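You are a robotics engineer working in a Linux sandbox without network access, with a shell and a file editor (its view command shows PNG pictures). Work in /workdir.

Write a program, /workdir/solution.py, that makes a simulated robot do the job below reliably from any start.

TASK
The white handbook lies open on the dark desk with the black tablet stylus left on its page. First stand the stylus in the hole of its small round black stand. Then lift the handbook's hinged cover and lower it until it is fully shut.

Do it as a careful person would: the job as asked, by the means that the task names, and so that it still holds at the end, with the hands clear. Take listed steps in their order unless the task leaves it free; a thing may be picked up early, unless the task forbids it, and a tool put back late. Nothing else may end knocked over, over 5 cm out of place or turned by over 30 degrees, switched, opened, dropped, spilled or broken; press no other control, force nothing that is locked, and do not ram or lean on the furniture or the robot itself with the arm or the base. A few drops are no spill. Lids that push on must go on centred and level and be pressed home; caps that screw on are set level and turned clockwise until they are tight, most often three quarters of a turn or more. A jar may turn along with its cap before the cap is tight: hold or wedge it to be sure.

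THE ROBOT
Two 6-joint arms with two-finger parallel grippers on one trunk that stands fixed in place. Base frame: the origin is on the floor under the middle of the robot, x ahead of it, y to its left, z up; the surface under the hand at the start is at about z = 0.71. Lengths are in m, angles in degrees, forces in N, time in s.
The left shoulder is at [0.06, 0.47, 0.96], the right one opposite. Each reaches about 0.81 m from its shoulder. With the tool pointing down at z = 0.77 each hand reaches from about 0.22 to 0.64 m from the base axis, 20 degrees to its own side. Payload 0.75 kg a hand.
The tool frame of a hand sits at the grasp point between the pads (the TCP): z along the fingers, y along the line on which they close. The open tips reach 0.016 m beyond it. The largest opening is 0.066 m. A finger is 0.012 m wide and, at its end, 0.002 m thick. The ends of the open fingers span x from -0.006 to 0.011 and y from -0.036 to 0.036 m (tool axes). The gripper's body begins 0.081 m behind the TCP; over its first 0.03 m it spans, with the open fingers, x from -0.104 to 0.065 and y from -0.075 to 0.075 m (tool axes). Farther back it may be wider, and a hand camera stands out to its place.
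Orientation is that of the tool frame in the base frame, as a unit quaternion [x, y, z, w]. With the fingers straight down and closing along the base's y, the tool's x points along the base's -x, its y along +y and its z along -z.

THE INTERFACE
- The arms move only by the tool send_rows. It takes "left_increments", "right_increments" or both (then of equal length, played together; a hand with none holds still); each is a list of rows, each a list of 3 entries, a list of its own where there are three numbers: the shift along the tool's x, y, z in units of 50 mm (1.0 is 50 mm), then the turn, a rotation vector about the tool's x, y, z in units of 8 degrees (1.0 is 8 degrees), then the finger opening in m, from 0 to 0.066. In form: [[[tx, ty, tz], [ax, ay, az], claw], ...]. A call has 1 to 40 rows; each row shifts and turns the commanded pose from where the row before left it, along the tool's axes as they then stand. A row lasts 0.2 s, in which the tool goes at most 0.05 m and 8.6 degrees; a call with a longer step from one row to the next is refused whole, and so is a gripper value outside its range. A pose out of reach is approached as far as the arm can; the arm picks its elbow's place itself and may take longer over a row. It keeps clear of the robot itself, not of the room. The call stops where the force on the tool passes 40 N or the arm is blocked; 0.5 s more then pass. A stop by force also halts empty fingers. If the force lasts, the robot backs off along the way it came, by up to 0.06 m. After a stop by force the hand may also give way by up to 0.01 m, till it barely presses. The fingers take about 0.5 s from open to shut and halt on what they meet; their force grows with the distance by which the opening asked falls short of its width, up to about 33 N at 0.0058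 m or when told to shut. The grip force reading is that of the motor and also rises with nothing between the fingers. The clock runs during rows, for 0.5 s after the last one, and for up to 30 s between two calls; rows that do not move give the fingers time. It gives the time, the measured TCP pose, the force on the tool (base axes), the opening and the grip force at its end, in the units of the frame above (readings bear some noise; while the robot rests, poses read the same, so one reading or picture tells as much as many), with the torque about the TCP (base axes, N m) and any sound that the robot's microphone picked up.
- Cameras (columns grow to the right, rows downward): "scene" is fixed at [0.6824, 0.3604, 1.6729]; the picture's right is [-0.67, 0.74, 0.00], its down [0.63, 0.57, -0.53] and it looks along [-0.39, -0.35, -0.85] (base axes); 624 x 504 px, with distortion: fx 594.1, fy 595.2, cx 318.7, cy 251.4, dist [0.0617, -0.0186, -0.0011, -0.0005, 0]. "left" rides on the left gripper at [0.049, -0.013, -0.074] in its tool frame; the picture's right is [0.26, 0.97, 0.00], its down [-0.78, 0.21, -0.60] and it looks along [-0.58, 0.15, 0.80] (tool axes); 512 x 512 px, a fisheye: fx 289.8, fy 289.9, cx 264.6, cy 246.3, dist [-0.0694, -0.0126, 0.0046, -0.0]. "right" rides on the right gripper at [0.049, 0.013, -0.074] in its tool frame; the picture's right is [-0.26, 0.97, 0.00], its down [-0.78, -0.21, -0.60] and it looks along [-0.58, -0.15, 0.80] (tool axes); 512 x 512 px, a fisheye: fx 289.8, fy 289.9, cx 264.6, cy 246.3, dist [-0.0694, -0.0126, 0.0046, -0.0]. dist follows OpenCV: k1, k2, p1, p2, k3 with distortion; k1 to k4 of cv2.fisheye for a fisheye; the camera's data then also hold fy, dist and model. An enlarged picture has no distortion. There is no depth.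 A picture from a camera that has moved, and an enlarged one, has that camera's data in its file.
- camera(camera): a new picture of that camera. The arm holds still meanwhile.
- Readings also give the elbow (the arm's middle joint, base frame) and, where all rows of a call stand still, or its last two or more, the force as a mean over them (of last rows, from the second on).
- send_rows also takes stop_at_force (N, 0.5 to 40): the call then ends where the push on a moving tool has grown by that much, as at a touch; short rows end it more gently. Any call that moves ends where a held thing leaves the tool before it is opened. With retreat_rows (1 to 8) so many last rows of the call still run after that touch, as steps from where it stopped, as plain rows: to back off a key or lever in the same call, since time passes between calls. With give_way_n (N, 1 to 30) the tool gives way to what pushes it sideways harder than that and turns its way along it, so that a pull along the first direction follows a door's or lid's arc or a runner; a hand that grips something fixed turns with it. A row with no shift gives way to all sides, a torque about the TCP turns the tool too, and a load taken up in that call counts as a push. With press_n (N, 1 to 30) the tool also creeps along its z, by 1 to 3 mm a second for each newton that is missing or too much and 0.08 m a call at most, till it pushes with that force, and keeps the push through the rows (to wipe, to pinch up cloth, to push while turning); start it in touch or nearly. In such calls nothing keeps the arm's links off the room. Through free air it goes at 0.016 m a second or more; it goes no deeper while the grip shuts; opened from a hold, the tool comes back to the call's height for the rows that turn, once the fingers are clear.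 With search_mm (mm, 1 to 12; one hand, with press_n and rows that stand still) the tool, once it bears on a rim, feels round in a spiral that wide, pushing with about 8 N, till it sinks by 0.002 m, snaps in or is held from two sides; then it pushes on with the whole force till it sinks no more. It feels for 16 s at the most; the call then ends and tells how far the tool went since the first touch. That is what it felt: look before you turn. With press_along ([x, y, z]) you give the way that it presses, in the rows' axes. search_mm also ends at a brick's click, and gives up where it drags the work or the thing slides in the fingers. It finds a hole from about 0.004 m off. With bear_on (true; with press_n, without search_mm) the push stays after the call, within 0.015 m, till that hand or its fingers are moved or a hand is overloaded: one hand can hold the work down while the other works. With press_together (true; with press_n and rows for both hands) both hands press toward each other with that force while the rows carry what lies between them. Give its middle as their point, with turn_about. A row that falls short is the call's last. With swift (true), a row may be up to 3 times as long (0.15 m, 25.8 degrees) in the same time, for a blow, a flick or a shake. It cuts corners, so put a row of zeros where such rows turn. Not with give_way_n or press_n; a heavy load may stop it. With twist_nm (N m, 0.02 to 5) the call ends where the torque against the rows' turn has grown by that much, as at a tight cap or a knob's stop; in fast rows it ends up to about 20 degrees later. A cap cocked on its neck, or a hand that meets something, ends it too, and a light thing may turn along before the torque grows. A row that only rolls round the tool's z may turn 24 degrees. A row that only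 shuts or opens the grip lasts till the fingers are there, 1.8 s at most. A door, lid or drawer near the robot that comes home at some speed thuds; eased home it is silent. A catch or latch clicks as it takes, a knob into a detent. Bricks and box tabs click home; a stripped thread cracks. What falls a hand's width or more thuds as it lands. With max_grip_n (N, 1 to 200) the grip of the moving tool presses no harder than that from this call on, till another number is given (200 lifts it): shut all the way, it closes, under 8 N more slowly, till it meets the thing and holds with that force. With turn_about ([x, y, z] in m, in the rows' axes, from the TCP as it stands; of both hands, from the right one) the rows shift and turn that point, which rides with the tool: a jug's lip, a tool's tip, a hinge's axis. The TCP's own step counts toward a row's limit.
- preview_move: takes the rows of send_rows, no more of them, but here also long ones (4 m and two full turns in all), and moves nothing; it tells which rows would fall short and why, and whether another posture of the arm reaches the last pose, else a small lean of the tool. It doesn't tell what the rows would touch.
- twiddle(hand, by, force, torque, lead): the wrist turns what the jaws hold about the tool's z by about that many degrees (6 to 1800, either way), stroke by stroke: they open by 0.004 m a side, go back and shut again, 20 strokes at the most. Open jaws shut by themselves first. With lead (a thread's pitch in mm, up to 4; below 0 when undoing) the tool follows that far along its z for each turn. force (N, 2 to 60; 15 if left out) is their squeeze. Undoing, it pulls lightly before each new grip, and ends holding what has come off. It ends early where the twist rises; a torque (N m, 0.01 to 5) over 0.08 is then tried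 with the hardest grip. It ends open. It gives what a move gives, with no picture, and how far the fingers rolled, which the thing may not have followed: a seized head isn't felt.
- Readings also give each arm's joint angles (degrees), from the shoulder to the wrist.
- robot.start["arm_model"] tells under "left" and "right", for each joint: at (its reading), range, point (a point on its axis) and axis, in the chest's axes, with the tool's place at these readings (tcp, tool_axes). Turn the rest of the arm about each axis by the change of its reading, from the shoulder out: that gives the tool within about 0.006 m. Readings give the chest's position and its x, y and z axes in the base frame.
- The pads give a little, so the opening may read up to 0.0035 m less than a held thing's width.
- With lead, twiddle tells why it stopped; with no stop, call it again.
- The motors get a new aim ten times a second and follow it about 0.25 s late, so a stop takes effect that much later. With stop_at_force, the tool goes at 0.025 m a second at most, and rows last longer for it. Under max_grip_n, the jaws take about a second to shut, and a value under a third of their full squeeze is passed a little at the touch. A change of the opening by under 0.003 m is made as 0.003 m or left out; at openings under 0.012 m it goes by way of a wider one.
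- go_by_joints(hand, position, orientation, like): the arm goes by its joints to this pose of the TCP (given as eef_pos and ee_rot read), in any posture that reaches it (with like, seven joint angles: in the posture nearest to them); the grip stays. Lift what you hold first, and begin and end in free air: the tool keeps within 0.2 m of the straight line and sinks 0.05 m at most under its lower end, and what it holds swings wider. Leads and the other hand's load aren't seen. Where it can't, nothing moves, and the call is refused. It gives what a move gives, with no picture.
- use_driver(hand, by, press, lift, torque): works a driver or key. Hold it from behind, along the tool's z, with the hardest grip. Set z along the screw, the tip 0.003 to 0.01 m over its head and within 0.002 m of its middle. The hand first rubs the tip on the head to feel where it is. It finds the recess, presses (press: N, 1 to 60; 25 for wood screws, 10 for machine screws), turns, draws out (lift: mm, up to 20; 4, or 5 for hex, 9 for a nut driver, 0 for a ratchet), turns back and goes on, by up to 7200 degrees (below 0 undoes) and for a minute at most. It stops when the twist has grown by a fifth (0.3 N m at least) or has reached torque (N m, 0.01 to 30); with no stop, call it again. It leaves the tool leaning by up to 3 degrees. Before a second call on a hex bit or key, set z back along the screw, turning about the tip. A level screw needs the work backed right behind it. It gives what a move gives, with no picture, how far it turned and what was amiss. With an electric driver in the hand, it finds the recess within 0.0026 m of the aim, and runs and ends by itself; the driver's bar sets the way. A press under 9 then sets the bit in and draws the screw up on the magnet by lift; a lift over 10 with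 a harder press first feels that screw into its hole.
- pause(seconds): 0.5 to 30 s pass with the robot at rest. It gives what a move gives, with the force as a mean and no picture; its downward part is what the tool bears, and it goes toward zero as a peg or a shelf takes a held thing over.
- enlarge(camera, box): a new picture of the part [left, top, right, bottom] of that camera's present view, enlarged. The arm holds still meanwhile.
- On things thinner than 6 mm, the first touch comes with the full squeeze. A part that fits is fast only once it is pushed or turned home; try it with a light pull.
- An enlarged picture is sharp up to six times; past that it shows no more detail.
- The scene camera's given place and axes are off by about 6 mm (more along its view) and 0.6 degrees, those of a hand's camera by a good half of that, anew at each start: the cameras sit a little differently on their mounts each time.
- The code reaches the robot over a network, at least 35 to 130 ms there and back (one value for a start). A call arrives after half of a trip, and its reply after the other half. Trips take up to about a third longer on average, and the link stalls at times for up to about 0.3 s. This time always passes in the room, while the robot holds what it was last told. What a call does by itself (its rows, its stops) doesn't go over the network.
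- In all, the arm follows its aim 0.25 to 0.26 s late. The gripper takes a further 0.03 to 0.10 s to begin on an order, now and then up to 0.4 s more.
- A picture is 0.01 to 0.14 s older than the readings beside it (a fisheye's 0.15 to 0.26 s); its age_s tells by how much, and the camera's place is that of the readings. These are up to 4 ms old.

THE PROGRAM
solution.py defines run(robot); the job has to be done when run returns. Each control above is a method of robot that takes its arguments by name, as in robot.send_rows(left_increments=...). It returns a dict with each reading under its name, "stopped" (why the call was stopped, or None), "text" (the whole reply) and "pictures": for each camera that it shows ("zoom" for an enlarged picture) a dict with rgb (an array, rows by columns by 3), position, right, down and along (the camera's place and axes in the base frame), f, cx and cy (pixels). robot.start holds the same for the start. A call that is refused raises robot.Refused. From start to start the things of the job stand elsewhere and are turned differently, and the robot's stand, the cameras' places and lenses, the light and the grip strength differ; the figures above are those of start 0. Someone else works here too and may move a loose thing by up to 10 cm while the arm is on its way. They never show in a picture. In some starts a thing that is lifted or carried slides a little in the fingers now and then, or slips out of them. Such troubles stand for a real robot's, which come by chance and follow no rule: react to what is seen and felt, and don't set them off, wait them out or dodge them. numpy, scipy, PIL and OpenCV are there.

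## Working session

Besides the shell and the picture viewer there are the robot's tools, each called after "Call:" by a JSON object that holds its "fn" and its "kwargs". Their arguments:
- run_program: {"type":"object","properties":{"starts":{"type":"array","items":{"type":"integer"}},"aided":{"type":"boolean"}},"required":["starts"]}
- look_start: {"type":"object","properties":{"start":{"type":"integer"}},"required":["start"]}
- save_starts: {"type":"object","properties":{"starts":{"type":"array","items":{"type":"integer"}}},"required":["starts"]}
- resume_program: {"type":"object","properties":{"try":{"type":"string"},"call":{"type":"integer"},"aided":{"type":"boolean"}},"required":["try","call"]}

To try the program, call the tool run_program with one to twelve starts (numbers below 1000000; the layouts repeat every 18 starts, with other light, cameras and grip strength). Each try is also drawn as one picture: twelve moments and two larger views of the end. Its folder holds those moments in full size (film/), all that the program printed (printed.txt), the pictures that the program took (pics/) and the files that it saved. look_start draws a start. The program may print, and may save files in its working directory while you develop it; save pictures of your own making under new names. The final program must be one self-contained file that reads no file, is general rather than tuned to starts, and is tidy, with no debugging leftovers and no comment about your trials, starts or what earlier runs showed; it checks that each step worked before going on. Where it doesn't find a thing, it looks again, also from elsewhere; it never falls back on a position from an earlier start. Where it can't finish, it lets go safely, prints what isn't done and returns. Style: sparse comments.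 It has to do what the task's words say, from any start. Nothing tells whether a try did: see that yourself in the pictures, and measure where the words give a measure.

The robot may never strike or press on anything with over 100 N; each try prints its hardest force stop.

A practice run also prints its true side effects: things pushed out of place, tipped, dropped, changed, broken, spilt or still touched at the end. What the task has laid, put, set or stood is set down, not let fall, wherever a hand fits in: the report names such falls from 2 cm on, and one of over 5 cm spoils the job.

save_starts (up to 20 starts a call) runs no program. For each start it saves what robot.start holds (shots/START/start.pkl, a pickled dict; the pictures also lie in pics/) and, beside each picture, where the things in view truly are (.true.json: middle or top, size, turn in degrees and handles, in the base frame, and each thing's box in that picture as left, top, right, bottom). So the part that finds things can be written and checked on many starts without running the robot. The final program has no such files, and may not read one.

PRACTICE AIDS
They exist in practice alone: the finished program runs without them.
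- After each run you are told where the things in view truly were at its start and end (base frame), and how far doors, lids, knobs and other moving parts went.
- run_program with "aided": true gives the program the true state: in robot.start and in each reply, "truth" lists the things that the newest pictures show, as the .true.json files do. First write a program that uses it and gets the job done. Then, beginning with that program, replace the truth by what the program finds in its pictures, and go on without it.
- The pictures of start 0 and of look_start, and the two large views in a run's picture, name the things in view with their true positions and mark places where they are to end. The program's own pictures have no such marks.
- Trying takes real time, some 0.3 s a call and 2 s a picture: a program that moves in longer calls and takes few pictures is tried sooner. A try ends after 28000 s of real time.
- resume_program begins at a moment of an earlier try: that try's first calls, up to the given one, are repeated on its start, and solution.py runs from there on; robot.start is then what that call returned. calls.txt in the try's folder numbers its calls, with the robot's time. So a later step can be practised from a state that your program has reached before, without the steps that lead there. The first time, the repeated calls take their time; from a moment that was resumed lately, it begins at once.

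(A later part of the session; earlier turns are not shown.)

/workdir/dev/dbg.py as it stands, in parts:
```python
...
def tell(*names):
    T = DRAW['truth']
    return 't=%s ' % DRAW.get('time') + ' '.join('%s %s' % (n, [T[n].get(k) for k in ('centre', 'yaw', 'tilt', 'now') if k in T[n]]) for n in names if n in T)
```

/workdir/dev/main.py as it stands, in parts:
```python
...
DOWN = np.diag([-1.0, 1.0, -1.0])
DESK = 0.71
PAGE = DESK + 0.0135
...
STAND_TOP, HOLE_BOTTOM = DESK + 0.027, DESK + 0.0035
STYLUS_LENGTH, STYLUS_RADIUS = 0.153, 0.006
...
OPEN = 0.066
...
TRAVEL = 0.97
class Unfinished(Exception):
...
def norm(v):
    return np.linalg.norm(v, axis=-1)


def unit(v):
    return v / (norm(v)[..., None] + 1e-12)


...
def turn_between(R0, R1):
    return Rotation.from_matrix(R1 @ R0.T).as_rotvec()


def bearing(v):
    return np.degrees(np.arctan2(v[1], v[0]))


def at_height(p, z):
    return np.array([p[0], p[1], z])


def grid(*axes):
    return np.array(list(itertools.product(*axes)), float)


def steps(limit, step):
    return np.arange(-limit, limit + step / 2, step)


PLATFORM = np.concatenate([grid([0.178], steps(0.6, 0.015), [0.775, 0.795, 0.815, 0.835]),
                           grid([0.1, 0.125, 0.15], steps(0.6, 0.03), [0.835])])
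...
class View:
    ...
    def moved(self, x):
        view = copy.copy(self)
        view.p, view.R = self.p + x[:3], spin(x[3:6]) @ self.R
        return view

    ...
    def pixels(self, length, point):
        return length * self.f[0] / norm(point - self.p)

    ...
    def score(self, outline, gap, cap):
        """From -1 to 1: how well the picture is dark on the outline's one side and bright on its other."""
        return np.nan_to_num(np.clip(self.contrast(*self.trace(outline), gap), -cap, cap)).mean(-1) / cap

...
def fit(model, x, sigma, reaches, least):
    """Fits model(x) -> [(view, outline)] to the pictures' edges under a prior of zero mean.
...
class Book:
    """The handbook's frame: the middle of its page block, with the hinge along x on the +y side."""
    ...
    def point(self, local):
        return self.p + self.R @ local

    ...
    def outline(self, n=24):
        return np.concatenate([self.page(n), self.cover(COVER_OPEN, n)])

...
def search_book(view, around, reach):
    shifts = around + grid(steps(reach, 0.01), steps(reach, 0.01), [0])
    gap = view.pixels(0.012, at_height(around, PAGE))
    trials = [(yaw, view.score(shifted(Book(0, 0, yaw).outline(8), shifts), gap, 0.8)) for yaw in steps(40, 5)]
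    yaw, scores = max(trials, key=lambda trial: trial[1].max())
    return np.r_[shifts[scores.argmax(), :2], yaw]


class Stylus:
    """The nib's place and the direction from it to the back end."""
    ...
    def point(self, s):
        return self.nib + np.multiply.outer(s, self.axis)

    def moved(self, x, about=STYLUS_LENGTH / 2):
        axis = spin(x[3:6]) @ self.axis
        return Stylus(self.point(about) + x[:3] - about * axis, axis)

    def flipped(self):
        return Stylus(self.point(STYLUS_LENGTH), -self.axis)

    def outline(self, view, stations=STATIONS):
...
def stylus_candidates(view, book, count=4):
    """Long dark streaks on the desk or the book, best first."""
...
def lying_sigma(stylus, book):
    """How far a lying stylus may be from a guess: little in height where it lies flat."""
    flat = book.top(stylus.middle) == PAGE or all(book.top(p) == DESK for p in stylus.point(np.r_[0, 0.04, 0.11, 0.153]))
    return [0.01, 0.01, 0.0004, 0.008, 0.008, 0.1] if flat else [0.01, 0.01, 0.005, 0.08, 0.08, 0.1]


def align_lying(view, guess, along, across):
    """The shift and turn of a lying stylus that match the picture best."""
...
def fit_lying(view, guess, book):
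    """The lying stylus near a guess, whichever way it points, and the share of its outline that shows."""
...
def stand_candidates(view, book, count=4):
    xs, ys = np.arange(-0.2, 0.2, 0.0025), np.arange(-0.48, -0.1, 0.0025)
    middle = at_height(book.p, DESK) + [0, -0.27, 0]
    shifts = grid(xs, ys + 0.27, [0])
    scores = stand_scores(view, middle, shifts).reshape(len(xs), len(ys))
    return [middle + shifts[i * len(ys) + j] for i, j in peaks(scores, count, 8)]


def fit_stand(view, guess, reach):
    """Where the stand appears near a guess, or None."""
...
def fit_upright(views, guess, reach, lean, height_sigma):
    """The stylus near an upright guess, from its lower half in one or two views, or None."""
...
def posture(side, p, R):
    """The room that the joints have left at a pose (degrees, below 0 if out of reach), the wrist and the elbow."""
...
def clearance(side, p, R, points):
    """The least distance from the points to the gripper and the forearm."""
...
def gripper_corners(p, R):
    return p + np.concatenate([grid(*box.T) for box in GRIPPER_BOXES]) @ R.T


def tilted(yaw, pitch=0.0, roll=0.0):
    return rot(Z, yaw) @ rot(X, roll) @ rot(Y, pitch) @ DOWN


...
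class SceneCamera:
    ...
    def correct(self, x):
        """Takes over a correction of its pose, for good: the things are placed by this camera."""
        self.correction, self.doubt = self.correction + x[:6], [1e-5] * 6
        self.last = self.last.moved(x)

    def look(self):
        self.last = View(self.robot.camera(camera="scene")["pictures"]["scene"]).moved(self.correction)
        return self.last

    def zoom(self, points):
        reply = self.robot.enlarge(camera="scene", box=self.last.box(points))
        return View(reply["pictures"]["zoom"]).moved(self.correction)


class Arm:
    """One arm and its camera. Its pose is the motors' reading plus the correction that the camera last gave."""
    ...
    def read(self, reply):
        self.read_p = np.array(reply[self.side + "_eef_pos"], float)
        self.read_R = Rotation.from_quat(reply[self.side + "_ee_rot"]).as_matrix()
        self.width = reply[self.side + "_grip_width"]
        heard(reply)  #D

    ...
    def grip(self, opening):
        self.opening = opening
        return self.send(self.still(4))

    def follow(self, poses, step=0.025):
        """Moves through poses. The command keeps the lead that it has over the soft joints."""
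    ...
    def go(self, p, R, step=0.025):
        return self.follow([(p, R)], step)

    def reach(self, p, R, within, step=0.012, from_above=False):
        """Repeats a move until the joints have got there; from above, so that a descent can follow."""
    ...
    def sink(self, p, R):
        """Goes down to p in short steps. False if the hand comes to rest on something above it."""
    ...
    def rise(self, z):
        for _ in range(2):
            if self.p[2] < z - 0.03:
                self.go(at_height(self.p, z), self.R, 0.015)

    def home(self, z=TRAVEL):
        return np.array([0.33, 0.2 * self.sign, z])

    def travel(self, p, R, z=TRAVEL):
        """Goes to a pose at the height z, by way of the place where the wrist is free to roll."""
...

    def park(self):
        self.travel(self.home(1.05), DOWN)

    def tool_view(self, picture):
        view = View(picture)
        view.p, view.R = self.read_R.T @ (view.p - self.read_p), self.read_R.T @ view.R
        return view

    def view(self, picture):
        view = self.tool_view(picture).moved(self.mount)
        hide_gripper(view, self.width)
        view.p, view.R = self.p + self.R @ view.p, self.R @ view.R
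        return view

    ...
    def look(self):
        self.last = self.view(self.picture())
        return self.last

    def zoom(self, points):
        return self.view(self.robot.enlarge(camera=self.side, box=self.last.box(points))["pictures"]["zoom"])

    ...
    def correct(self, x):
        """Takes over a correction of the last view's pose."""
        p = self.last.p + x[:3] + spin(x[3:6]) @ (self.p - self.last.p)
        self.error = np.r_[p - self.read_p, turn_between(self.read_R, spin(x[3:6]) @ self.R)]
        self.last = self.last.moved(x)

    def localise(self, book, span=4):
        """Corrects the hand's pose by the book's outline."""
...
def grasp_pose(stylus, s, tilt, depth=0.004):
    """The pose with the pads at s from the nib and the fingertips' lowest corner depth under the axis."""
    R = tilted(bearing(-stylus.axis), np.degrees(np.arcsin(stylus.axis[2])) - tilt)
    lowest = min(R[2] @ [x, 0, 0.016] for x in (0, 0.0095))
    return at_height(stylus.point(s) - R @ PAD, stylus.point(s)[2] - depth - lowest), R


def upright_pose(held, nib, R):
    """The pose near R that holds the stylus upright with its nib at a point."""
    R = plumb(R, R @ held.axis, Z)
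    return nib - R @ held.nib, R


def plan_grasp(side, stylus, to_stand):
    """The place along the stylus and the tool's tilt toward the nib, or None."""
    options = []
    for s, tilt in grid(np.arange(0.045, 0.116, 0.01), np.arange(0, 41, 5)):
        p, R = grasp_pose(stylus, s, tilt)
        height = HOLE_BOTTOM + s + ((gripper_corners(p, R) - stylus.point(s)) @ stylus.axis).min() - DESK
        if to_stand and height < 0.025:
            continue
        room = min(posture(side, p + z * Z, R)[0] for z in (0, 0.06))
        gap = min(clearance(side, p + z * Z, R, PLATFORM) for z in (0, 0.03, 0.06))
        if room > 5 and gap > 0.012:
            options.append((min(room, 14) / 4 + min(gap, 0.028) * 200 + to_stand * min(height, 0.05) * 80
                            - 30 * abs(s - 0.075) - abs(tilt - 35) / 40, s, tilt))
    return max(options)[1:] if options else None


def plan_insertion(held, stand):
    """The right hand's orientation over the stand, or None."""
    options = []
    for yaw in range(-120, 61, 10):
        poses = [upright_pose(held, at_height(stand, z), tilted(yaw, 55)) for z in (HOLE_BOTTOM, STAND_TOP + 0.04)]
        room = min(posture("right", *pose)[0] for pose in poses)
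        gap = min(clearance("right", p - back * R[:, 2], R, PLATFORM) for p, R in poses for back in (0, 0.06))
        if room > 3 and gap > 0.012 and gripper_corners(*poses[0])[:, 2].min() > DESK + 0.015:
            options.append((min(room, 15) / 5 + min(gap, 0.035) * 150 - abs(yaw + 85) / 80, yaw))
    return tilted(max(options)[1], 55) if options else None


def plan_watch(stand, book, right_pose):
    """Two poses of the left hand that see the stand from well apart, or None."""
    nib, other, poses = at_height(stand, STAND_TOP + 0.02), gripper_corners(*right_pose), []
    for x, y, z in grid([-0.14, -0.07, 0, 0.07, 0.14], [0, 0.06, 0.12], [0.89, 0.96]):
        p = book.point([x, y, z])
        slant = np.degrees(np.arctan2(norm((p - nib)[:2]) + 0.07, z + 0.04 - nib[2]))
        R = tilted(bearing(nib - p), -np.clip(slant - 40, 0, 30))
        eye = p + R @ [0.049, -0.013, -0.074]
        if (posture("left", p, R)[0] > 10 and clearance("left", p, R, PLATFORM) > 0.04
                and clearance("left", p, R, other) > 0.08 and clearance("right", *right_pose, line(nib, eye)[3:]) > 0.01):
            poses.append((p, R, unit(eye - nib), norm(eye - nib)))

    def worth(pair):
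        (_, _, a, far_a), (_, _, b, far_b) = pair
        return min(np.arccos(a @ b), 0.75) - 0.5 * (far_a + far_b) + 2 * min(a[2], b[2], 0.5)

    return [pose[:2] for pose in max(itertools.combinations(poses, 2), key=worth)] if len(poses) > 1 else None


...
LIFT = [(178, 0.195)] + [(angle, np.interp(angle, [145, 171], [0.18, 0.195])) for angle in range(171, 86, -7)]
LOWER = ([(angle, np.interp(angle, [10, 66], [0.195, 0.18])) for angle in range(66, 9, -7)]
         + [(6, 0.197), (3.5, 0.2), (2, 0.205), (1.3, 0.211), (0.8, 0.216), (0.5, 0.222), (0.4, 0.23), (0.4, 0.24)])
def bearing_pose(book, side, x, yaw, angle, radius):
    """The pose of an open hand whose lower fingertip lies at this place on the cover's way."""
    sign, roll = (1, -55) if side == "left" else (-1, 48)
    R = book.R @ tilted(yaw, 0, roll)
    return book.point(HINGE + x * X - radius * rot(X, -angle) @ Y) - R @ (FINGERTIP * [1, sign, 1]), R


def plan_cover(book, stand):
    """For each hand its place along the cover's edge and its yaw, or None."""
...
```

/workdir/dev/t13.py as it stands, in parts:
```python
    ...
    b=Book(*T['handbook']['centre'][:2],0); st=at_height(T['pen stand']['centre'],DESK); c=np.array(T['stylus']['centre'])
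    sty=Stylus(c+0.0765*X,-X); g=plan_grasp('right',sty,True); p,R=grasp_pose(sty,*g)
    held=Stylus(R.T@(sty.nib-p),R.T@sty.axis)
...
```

```bash
cd /workdir/dev; python3 - <<'EOF'
s=open('main.py').read()
s=s.replace("grid([-0.14, -0.07, 0, 0.07, 0.14], [0, 0.06, 0.12], [0.89, 0.96])","grid(steps(0.14, 0.07), [-0.04, 0, 0.05, 0.1], [0.9, 0.96, 1.02])")
s=s.replace("2 * min(a[2], b[2], 0.5)","2.5 * min(a[2], b[2], 0.58)")
s=s.replace('''    def flipped(self):''','''    def carried(self, p, R):
        return Stylus(p + R @ self.nib, R @ self.axis)

    def seen_from(self, p, R):
        return self.carried(-R.T @ p, R.T)

    def flipped(self):''')
open('main.py','w').write(s)
EOF
cat >> main.py <<'EOF'


# ---------------------------------------------------------------- the job

class Job:
    def __init__(self, robot):
        self.scene, self.left, self.right = SceneCamera(robot), Arm(robot, "left"), Arm(robot, "right")
        self.book, self.stand = Book(0.4, 0, 0), None

    def cameras(self, *arms):
        """The scene camera, then the hands' cameras from several places."""
        yield self.scene
        lookouts = {"right": [(-0.03, -0.05, DOWN), (-0.02, -0.28, DOWN)],
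                    "left": [(-0.03, 0.1, DOWN), (-0.08, 0.05, tilted(-85, -12)), (0.05, 0.1, tilted(-100, -15))]}
        for arm in arms:
            for x, y, R in lookouts[arm.side]:
                arm.travel(self.book.point([x, y, 0.96]), R)
                arm.localise(self.book, 6)
                yield arm
            arm.park()
        yield self.scene

    def find_book(self):
        for camera in self.cameras(self.right, self.left):
            view = camera.look()
            guess = search_book(view, self.book.p, 0.16)
            x, (seen,) = fit(lambda x: [(view.moved(x), Book(*guess + x[6:]).outline())], np.zeros(9),
                             camera.doubt + [0.05, 0.05, 10], (10, 6, 4, 2, 2), 0.2)
            print('book', (guess + x[6:]) * [1e3, 1e3, 1], seen.reshape(6, -1).sum(1), tell('handbook'))  #D
            if seen.mean() > 0.4:
                camera.correct(x)
                self.book = Book(*guess + x[6:])
                return
        raise Unfinished("the handbook is not to be seen")

    def find_stand(self):
        for camera in self.cameras(self.left):
            for guess in stand_candidates(camera.look(), self.book):
                stand = fit_stand(camera.zoom(guess + grid(*[[-0.05, 0.05]] * 2, [0, 0.03])), guess, 0.008)
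                if stand is not None:
                    self.stand = at_height(stand, DESK)
                    print('stand', self.stand * 1e3, tell('pen stand'))  #D
                    return
        raise Unfinished("the stand is not to be seen")

    def find_stylus(self):
        for camera in self.cameras(self.right, self.left):
            for guess in stylus_candidates(camera.look(), self.book):
                around = guess.point(np.array([-0.02, STYLUS_LENGTH + 0.02]))[:, None] + grid(*[[-0.015, 0.015]] * 2, [0])
                stylus, seen = fit_lying(camera.zoom(around.reshape(-1, 3)), guess, self.book)
                if seen > 0.55:
                    print('stylus', stylus.middle * 1e3, round(bearing(-stylus.axis)), tell('stylus'))  #D
                    return stylus
        raise Unfinished("the stylus is not to be seen")

    def calibrate(self, arm):
        y = 0.2 if arm is self.left else -0.01
        for dx, dy in ((-0.05, 0), (-0.03, 0.03), (-0.06, -0.025)):
            arm.travel(self.book.point([dx, y + dy, 0.85]), DOWN, 0.9)
            if arm.calibrate():
                break
        arm.localise(self.book, 12)

    def sight(self, arm, guess):
        """Corrects the hand's pose and the lying stylus from close by. None if the stylus is not there."""
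        view, book = arm.look(), self.book.outline()
        start = np.r_[np.zeros(6), align_lying(view, guess, 0.008, 0.014)]
        x, (on_book, seen) = fit(lambda x: [(view.moved(x), book), (view.moved(x), guess.moved(x[6:]).outline(view.moved(x)))],
                                 start, arm.doubt + lying_sigma(guess, self.book), (10, 7, 5, 3, 2, 2), 0.1)
        print('   sight', x[:3] * 1e3, np.degrees(x[3:6]), x[6:9] * 1e3, np.degrees(x[9:]), on_book.sum(), round(seen.mean(), 2), 'p', arm.p * 1e3, tell('stylus'))  #D
        if seen.mean() < 0.35:
            return None
        arm.correct(x)
        return guess.moved(x[6:])

    def pick(self, arm, stylus, s, tilt):
        """Grips the stylus and lifts it a little. Returns it in the tool frame, or None."""
        p, R = grasp_pose(stylus, s, tilt)
        arm.opening = 0.034
        arm.travel(p + 0.06 * Z, R, 0.89)
        arm.localise(self.book, 6)
        for height, within in ((0.035, 0.004), (0.016, 0.002)):
            stylus = self.sight(arm, stylus) if arm.reach(p + height * Z, R, within, from_above=True) else None
            if stylus is None:
                return None
            p, R = grasp_pose(stylus, s, tilt)
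        arm.reach(p + 0.009 * Z, R, 0.0015, from_above=True)
        if not arm.sink(p, R):
            print('   touched', (arm.p - p) * 1e3)  #D
            arm.reach(at_height(p, arm.p[2] + 0.0015), R, 0.001, from_above=True)
        stylus = self.sight(arm, stylus)
        if stylus is None:
            return None
        miss = grasp_pose(stylus, s, tilt)[0] - arm.p
        print('   miss', miss * 1e3)  #D
        if abs(miss @ arm.R[:, 1]) > 0.007 or miss[2] < -0.003:
            return None
        held = stylus.seen_from(arm.p, arm.R)
        if not arm.grip(0.0):
            arm.grip(0.0)
        if 0.007 < arm.width < 0.014:
            arm.go(arm.p + 0.05 * Z, R, 0.01)
        print('   gripped', arm.width, tell('stylus'))  #D
        if not arm.holds():
            return None
        axis = unit(held.axis * [1, 0, 1])
        return Stylus(held.point(s) * [1, 0, 1] - s * axis, axis)

    def fetch(self, stylus):
        """Lays a stylus that is awkward for the right hand on the middle of the page."""
        goal = Stylus(self.book.point([STYLUS_LENGTH / 2, -0.03, PAGE + STYLUS_RADIUS]), self.book.R @ -X)
        for arm in (self.left, self.right) if stylus.middle[1] > 0 else (self.right, self.left):
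            for lying, laid in ((stylus, goal), (stylus.flipped(), goal.flipped())):
                grasp = plan_grasp(arm.side, [lying, laid], False)
                if grasp is None:
                    continue
                (self.left if arm is self.right else self.right).park()
                if self.pick(arm, lying, *grasp):
                    p, R = grasp_pose(laid, *grasp)
                    arm.travel(p + 0.04 * Z, R, 0.85)
                    arm.localise(self.book)
                    arm.reach(p + 0.012 * Z, R, 0.003, from_above=True)
                    arm.sink(p - 0.008 * Z, R)
                arm.let_go()
                return
        raise Unfinished("the stylus is out of reach")

    def watch(self, poses, guess, reach, lean):
        """Measures the upright stylus against the stand from two places of the left hand."""
        arm, views = self.left, []
        for p, R in sorted(poses, key=lambda pose: norm(pose[0] - arm.p)):
            if norm(p - arm.p) > 0.04:
                arm.travel(p, R, min(p[2], arm.p[2]))
            arm.localise(self.book, 6)
            view = arm.zoom(self.stand + grid(*[[-0.045, 0.045]] * 2, [-0.01, guess.nib[2] - DESK + 0.085]))
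            for search in (0.025, 0.003):
                stand = fit_stand(view, self.stand, search)
                if stand is None:
                    break
                view = view.moved(np.r_[0, 0, 0, np.cross(unit(stand - view.p), unit(self.stand - view.p))])
            else:
                views.append(view)
        if not views:
            return None
        return fit_upright(views, guess, reach, lean, 0.01 if len(views) == 2 else 0.002)

    def aim(self, held, R, poses):
        """Brings the nib just over the hole. Returns the stylus in the tool frame, or None if it was not seen."""
        arm = self.right
        for i, height in enumerate((0.035, 0.012, 0.009, 0.009, 0.009)):
            arm.reach(*upright_pose(held, at_height(self.stand, STAND_TOP + height), R), 0.001 if i else 0.004, from_above=True)
            if not arm.holds():
                return None
            guess = held.carried(arm.p, arm.R)
            stylus = self.watch(poses, guess, *((0.012, 4) if i else (0.021, 12)))
            if stylus is None:
                return None
            held = stylus.seen_from(arm.p, arm.R)
            print('aim', (stylus.nib - self.stand) * 1e3, np.degrees(stylus.axis[:2]), 'middle', (stylus.middle - self.stand) * 1e3, tell('stylus', 'pen stand'))  #D
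            if i and norm((stylus.nib - self.stand)[:2]) < 0.0015 and norm(stylus.axis[:2]) < 0.045:
                break
        return held

    def insert(self, held):
        """Sets the held stylus into the hole and draws the hand back. True if it stands there."""
        arm, poses = self.right, None
        for _ in range(5):
            R = plan_insertion(held, self.stand)
            above = None if R is None else upright_pose(held, at_height(self.stand, STAND_TOP + 0.05), R)
            poses = above and plan_watch(self.stand, self.book, above)
            if not poses:
                raise Unfinished("the stand is out of reach")
            arm.travel(*above, above[0][2])
            aimed = self.aim(held, R, poses) if arm.holds() else None
            if not arm.holds():
                break
            if aimed is None:
                arm.rise(above[0][2] + 0.02)
                self.find_stand()
                continue
            held = aimed
            arm.sink(*upright_pose(held, at_height(self.stand, HOLE_BOTTOM - 0.008), R))
            guess = held.carried(arm.p, arm.R)
            print('sunk', (guess.nib - self.stand) * 1e3, arm.width, tell('stylus', 'pen stand'))  #D
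            if guess.nib[2] < HOLE_BOTTOM + 0.012 or not arm.holds():
                arm.go(arm.p + 0.006 * Z, arm.R)
                break
        else:
            raise Unfinished("the stylus does not go into the hole")
        arm.grip(0.05)
        arm.go(arm.p - 0.06 * arm.R[:, 2] + 0.02 * Z, arm.R, 0.01)
        arm.rise(TRAVEL)
        print('released', tell('stylus', 'pen stand'))  #D
        return self.stands(poses)

    def stands(self, poses):
        stylus = self.watch(poses, Stylus(at_height(self.stand, HOLE_BOTTOM), Z), 0.006, 8)
        return stylus is not None and stylus.nib[2] < STAND_TOP - 0.012

    def stand_stylus(self):
        self.calibrate(self.left)
        self.left.park()
        self.calibrate(self.right)
        for _ in range(8):
            self.left.park()
            self.right.park()
            self.find_book()
            self.find_stand()
            stylus = self.find_stylus()
            self.left.park()
            grasp = plan_grasp("right", [stylus], True)
            print('grasp', grasp)  #D
            if grasp is None:
                self.fetch(stylus)
                continue
            held = self.pick(self.right, stylus, *grasp)
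            if held is None:
                self.right.let_go()
            elif self.insert(held):
                return
        raise Unfinished("the stylus could not be stood")

    def cover_state(self, camera):
        view = camera.look()
        gap = view.pixels(0.006, at_height(self.book.p, PAGE))
        cover, spine = view.score(self.book.cover(), gap, 0.4), view.score(self.book.spine(), gap, 0.4)
        page = view.score(self.book.page().reshape(3, -1, 3, 3), gap, 0.4)
        print('cover', round(cover, 2), round(spine, 2), page * 10, tell('handbook cover'))  #D
        return "open" if cover > 0.5 else "shut" if spine > 0.5 and page.min() > 0.4 else "unclear"

    def swing_cover(self):
        """The left hand lifts the cover over the upright, the right one takes it and eases it down."""
        left, right, book = self.left, self.right, self.book
        plan = plan_cover(book, self.stand)
        if plan is None:
            raise Unfinished("there is no room to shut the cover")
        places = dict(zip((left, right), plan))

        def pose(arm, angle, radius=0.18):
            return bearing_pose(book, arm.side, *places[arm], angle, radius)

        def learn(arm, p, R):
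            arm.localise(book, 8)
            arm.reach(p, R, 0.004, 0.02)
            arm.localise(book, 2)
            return arm.error

        # The open book is the only landmark, so the errors at both ends of each way are taken beforehand.
        left.opening = right.opening = OPEN
        left.travel(*pose(left, 95, 0.2))
        left_high = learn(left, *pose(left, 95, 0.2))
        p, R = pose(left, *LIFT[0])
        outside = p - 0.06 * R[:, 2]
        left.travel(outside + 0.06 * Z, R)
        left_low = learn(left, outside, R)
        right.travel(*pose(right, 25, 0.2))
        right_low = learn(right, *pose(right, 10, 0.2))
        right.follow([pose(right, 30, 0.2), pose(right, 55), pose(right, 72)])
        right_high = learn(right, *pose(right, 72))
        if not left.localise(book, 2) or norm(left.error[:3] - left_low[:3]) > 0.008:
            return
        if not all(left.reach(p - back * R[:, 2], R, 0.004, 0.008) for back in (0.04, 0.02, 0)):
            return
        for angle, radius in LIFT[1:]:
            left.error = left_high + (left_low - left_high) * np.interp(angle, [95, 178], [0, 1])
            left.reach(*pose(left, angle, radius), 0.006, 0.008)
            print('lift', angle, (pose(left, angle, radius)[0] - left.p) * 1e3, tell('handbook cover'))  #D
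        if self.cover_state(self.scene) == "open":
            return
        for arm, angle in ((left, 83), (left, 78), (right, 67), (left, 73)):
            arm.reach(*pose(arm, angle), 0.004, 0.005)
            print('over', arm.side, angle, tell('handbook cover'))  #D
        left.go(*pose(left, 105, 0.24))
        for angle, radius in LOWER:
            right.error = right_low + (right_high - right_low) * np.interp(angle, [10, 72], [0, 1])
            right.reach(*pose(right, angle, radius), *((0.006, 0.008) if angle > 8 else (0.002, 0.003)))
            print('lower', angle, (pose(right, angle, radius)[0] - right.p) * 1e3, tell('handbook cover'))  #D

    def shut_cover(self):
        for attempt in range(4):
            self.right.park()
            self.left.park()
            state = "unclear"
            for camera in self.cameras(self.left):
                state = self.cover_state(camera)
                if state != "unclear":
                    break
            if state == "shut":
                return
            if attempt < 3:
                self.find_book()
                self.swing_cover()
        raise Unfinished("the cover is not shut")


def run(robot):
    job = Job(robot)
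    robot = Recorder(robot, job)  #D
    todo = "the stylus is not in its stand and the handbook is not shut"
    try:
        job.find_book()
        job.stand_stylus()
        todo = "the handbook is not shut"
        job.shut_cover()
    except (Unfinished, robot.Refused) as trouble:
        print(f"Not done: {todo} ({trouble}).")
    job.right.park()
    job.left.park()
EOF
python3 - <<'EOF'
s=open('main.py').read()
s=s.replace('''    robot = Recorder(robot, job)  #D
''','')
s=s.replace('''    def park(self):
        self.travel(self.home(1.05), DOWN)
''','''    def park(self):
        if norm(self.p - self.home(1.05)) > 0.04 or norm(turn_between(self.R, DOWN)) > 0.2:
            self.travel(self.home(1.05), DOWN)

    def holds(self):
        return self.opening == 0 and 0.006 < self.width < 0.014

    def let_go(self):
        """Eases off what the fingers may bear on, opens them and rises."""
        self.go(self.p + 0.006 * Z, self.R)
        self.grip(0.034)
        self.rise(0.88)
''')
a=s.index('def plan_grasp('); b=s.index('def plan_insertion(')
s=s[:a]+'''def plan_grasp(side, places, to_stand):
    """The place along the stylus and the tool's tilt toward the nib that suit all the places, or None."""
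    options = []
    for s, tilt in grid(np.arange(0.045, 0.116, 0.01), np.arange(0, 41, 5)):
        poses = [grasp_pose(stylus, s, tilt) for stylus in places]
        # How high the gripper would pass over the desk with the stylus in its stand.
        height = HOLE_BOTTOM - DESK + ((gripper_corners(*poses[0]) - places[0].nib) @ places[0].axis).min()
        if to_stand and height < 0.025:
            continue
        room = min(posture(side, p + z * Z, R)[0] for p, R in poses for z in (0, 0.06))
        gap = min(clearance(side, p + z * Z, R, PLATFORM) for p, R in poses for z in (0, 0.03, 0.06))
        if room > 5 and gap > 0.012:
            options.append((min(room, 14) / 4 + min(gap, 0.028) * 200 + to_stand * min(height, 0.05) * 80
                            - 30 * abs(s - 0.075) - abs(tilt - 35) / 40, s, tilt))
    return max(options)[1:] if options else None


'''+s[b:]
open('main.py','w').write(s)
EOF
sed -i "s/plan_grasp('right',sty,True)/plan_grasp('right',[sty],True)/; /^f=lambda/,\$d" t13.py; python3 t13.py | cut -c1-40,90-; cat > build.sh <<'EOF'
#!/bin/sh
cd /workdir/dev
if [ "$1" = final ]; then grep -v '#D$' main.py > ../solution.py; else cat main.py dbg.py $1 > ../solution.py; fi
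python3 -m py_compile ../solution.py
EOF
chmod +x build.sh; ./build.sh
```

```text
0 [390.   0.] [ 491. -262.] 0.075 35 gap([-14.,  -4.,  96.]), array([14., 10., 96.])] ang 45 [33.4 30.8] [47.7 50.8] 0.1
1 [440.  50.] [ 307. -194.] 0.075 35 gap([-14.,  -4., 102.]), array([ 0., -4., 90.])] ang 33 [53.  32.6] [42.6 37.4] 0.1
2 [390.   0.] [ 490. -245.] 0.075 35 gap([-14.,  -4., 102.]), array([ 7.,  5., 96.])] ang 34 [41.1 36. ] [50.3 45.1] 0.1
3 [340.   0.] [ 371. -263.] 0.055 35 gap([-14.,  -4.,  96.]), array([ 7., -4., 90.])] ang 38 [37.4 34.4] [43.8 35.9] 0.1
4 [390.  50.] [ 435. -194.] 0.075 35 gap([-14.,  -4.,  96.]), array([ 7., -4., 90.])] ang 38 [38.  36.8] [43.4 34.2] 0.1
5 [390.   0.] [ 466. -202.] 0.075 35 gap([-14.,  -4.,  96.]), array([ 7.,  0., 90.])] ang 40 [38.5 37.3] [43.  33.9] 0.1
6 [390.   0.] [ 398. -293.] 0.075 35 gap([-14.,  -4.,  96.]), array([  7.,  10., 102.])] ang 32 [36.3 34.8] [44.8 56.8] 0.1
7 [340.   0.] [ 241. -258.] 0.055 35 gap([-14.,  -4., 102.]), array([ 0.,  5., 96.])] ang 27 [50.8 33.7] [43.7 47.3] 0.1
8 [390.   0.] [ 428. -183.] 0.075 35 gap([-14.,  -4.,  96.]), array([ 7.,  5., 96.])] ang 43 [43.  42.2] [39.8 40.3] 0.1
9 [340.   0.] [ 243. -171.] 0.055 35 gap([-14.,  -4., 102.]), array([ 0.,  5., 90.])] ang 40 [61.3 32.8] [39.  37.2] 0.1
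10 [340.  50.] [ 416. -138.] 0.055 35 gay([-7., -4., 90.]), array([14.,  0., 90.])] ang 49 [36.6 37.7] [34.4 33.7] 0.1
11 [390.   0.] [ 489. -175.] 0.075 35 gay([-14.,  -4.,  96.]), array([ 7., 10., 96.])] ang 42 [38.1 37.9] [43.3 43.5] 0.1
12 [390.   0.] [ 458. -342.] 0.075 35 gay([-14.,  -4., 102.]), array([  7.,  10., 102.])] ang 29 [37.  32.1] [54.3 60.5] 0.1
13 [390.  50.] [ 293. -149.] 0.075 35 gay([-14.,  -4.,  90.]), array([ 0., -4., 90.])] ang 35 [42.6 39.4] [31.  32.7] 0.1
14 [390.   0.] [ 387. -250.] 0.075 35 gay([-14.,  -4.,  96.]), array([ 7.,  5., 96.])] ang 37 [40.5 35. ] [41.5 46.1] 0.1
15 [340. -50.] [ 389. -239.] 0.055 35 gay([-14.,  -4.,  96.]), array([ 7.,  5., 96.])] ang 42 [41.6 41.7] [40.7 40.6] 0.1
16 [390.   0.] [ 431. -332.] 0.075 35 gay([-14.,  -4.,  96.]), array([  7.,  10., 102.])] ang 30 [32.2 32.6] [49.  59.8] 0.1
17 [390.  50.] [ 381. -272.] 0.075 35 gay([-14.,  -4.,  96.]), array([ 7.,  0., 96.])] ang 32 [34.8 33.1] [46.3 48. ] 0.1
```

Call:
{"fn": "run_program", "kwargs": {"starts": [2], "aided": true}}

```text
start 2: the program ran to its end; ended at 261 s after 224 calls; force stops 0; side effects: none; picture: runs/012_start2/film.png
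truly, at the start (base frame, m): stylus middle [0.344, -0.037, 0.73], turned -90.0 degrees; pen stand middle [0.49, -0.245, 0.723], turned -159.0 degrees; handbook cover middle [0.39, 0.219, 0.744], turned to 170.0 degrees (shut 0.0, open 170.0); handbook middle [0.39, 0.0, 0.717], turned -90.0 degrees; felt cleaning block middle [0.56, 0.2, 0.726], turned -78.0 degrees; test button middle [0.582, 0.335, 0.746], slid to -0.0 (shut 0.0, open 0.002)
truly, at the end (base frame, m): stylus middle [0.489, -0.252, 0.79], turned -169.0 degrees; pen stand middle [0.49, -0.246, 0.723], turned -159.0 degrees; handbook cover middle [0.39, 0.219, 0.744], turned to 170.0 degrees (shut 0.0, open 170.0); handbook middle [0.39, 0.0, 0.717], turned -90.0 degrees; felt cleaning block middle [0.56, 0.2, 0.726], turned -78.0 degrees; low g piano key middle [0.584, -0.208, 0.734], turned to -0.0 degrees (shut 0.0, open 4.0); low d piano key middle [0.575, -0.145, 0.734], turned to -0.0 degrees (shut 0.0, open 4.0); low f piano key middle [0.585, -0.185, 0.734], turned to -0.0 degrees (shut 0.0, open 4.0); low a piano key middle [0.587, -0.23, 0.734], turned to -0.0 degrees (shut 0.0, open 4.0); low e piano key middle [0.583, -0.167, 0.734], turned to -0.0 degrees (shut 0.0, open 4.0); low c piano key middle [0.576, -0.122, 0.734], turned to -0.0 degrees (shut 0.0, open 4.0); low b piano key middle [0.595, -0.251, 0.734], turned to -0.0 degrees (shut 0.0, open 4.0); high c piano key middle [0.598, -0.27, 0.734], turned to -0.0 degrees (shut 0.0, open 4.0); test button middle [0.582, 0.335, 0.746], slid to -0.0 (shut 0.0, open 0.002); low f sharp piano key middle [0.607, -0.194, 0.739], turned to -0.0 degrees (shut 0.0, open 4.0); low d sharp piano key middle [0.601, -0.152, 0.739], turned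 to -0.0 degrees (shut 0.0, open 4.0)
truly, parts that move: handbook cover turns from 0 (shut) to 170 (open) degrees: 170 at the start, 170 to 170 on the way, 170 at the end; test button slides from 0 (shut) to 2 (open) mm: -0 at the start, -0 to -0 on the way, -0 at the end; ctrl key slides from 0 (shut) to 2 (open) mm: -0 at the start, -0 to -0 on the way, -0 at the end; low c piano key turns from 0 (shut) to 4 (open) degrees: -0 at the start, -0 to -0 on the way, -0 at the end; fn key slides from 0 (shut) to 2 (open) mm: -0 at the start, -0 to -0 on the way, -0 at the end; shift key slides from 0 (shut) to 2 (open) mm: -0 at the start, -0 to -0 on the way, -0 at the end; caps key slides from 0 (shut) to 2 (open) mm: -0 at the start, -0 to -0 on the way, -0 at the end; low d piano key turns from 0 (shut) to 4 (open) degrees: -0 at the start, -0 to -0 on the way, -0 at the end
1]   lying [(array([ 565.5, -319.6,  716. ]), -81, 0.43), (array([ 563.8, -307.4,  716. ]), 97, 0.46)]
[102][103]   lying [(array([ 572.6, -371.8,  716. ]), -81, 0.42), (array([ 572.1, -364.3,  716. ]), 99, 0.43)]
[104][105]   lying [(array([ 562.3, -292.5,  716. ]), -83, 0.46), (array([ 556.8, -256.2,  716. ]), 97, 0.32)]
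[106]   localise left [ 2.1  1.1 -0.8] [ 0.   0.3 -0.8] [20 19 11 23 12 18] err [-0.9  9.2 -1.1] [-2.1 -1.7 -0.4] 
[107][108]   lying [(array([282.8,   5. , 716. ]), -91, 0.39), (array([282.9,  10.7, 716. ]), 90, 0.43)]
[109][110]   lying [(array([283.1,  22. , 716. ]), -92, 0.41), (array([283.1,  18.7, 716. ]), 90, 0.42)]
[111][112]   lying [(array([ 437.9, -164.7,  716. ]), -54, 0.27), (array([ 433.6, -158.2,  716. ]), 128, 0.2)]
[113][114]   lying [(array([283.8,  67.8, 716. ]), -92, 0.3), (array([283.9,  78. , 716. ]), 90, 0.35)]
[115]   localise left [-2.4 -0.3  1.1] [-0.5  0.2  0.4] [19 22 21  1  8  0] err [-3.2  8.5  0.5] [-2.6 -1.5 -0.1] 
[116][117]   lying [(array([ 533.1, -324.8,  716. ]), -66, 0.2), (array([ 527.3, -315.6,  716. ]), 114, 0.18)]
[118][119]   lying [(array([ 537.4, -333.6,  716. ]), -66, 0.26), (array([ 532.9, -326.5,  716. ]), 114, 0.2)]
[120][121]   lying [(array([ 514.7, -285.9,  716. ]), -62, 0.24), (array([ 523.6, -302. ,  716. ]), 118, 0.26)]
[122][123]   lying [(array([ 568.2, -318.2,  716. ]), -83, 0.42), (array([ 568.4, -320.9,  716. ]), 98, 0.39)]
[124]   localise left [-0.3 -0.   0.2] [ 0.4 -0.5  0.5] [18 16 23  5  7  0] err [-2.5  8.9  0.2] [-2.2 -1.9  0.4] 
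[125][126]   lying [(array([ 499.1, -380.6,  716. ]), -88, 0.2), (array([ 496.4, -336.7,  716. ]), 98, 0.23)]
[127][128]   lying [(array([ 493., -319.,  716.]), -87, 0.28), (array([ 492.6, -320.2,  716. ]), 94, 0.36)]
[129][130]   lying [(array([ 502.5, -415.9,  716. ]), -88, 0.16), (array([ 501.2, -414.3,  716. ]), 91, 0.22)]
[131][132]   lying [(array([ 503.2, -426.1,  716. ]), -89, 0.19), (array([ 505.8, -454.7,  716. ]), 98, 0.2)]
[133][134]   lying [(array([491. , 151.7, 716.9]), -86, 0.2), (array([489.6, 172.7, 716.1]), 92, 0.34)]
[135][136]   lying [(array([488.2, 191.4, 715.8]), -86, 0.39), (array([487.8, 198.9, 716.1]), 93, 0.36)]
[137][138]   lying [(array([498.4, -12.2, 716. ]), -90, 0.32), (array([498.6,   2.2, 716. ]), 89, 0.32)]
[139][140]   lying [(array([491.9,  99.5, 715.7]), -89, 0.28), (array([492. ,  88.5, 716. ]), 89, 0.38)]
Not done: the stylus is not in its stand and the handbook is not shut (the stylus is not to be seen).
```

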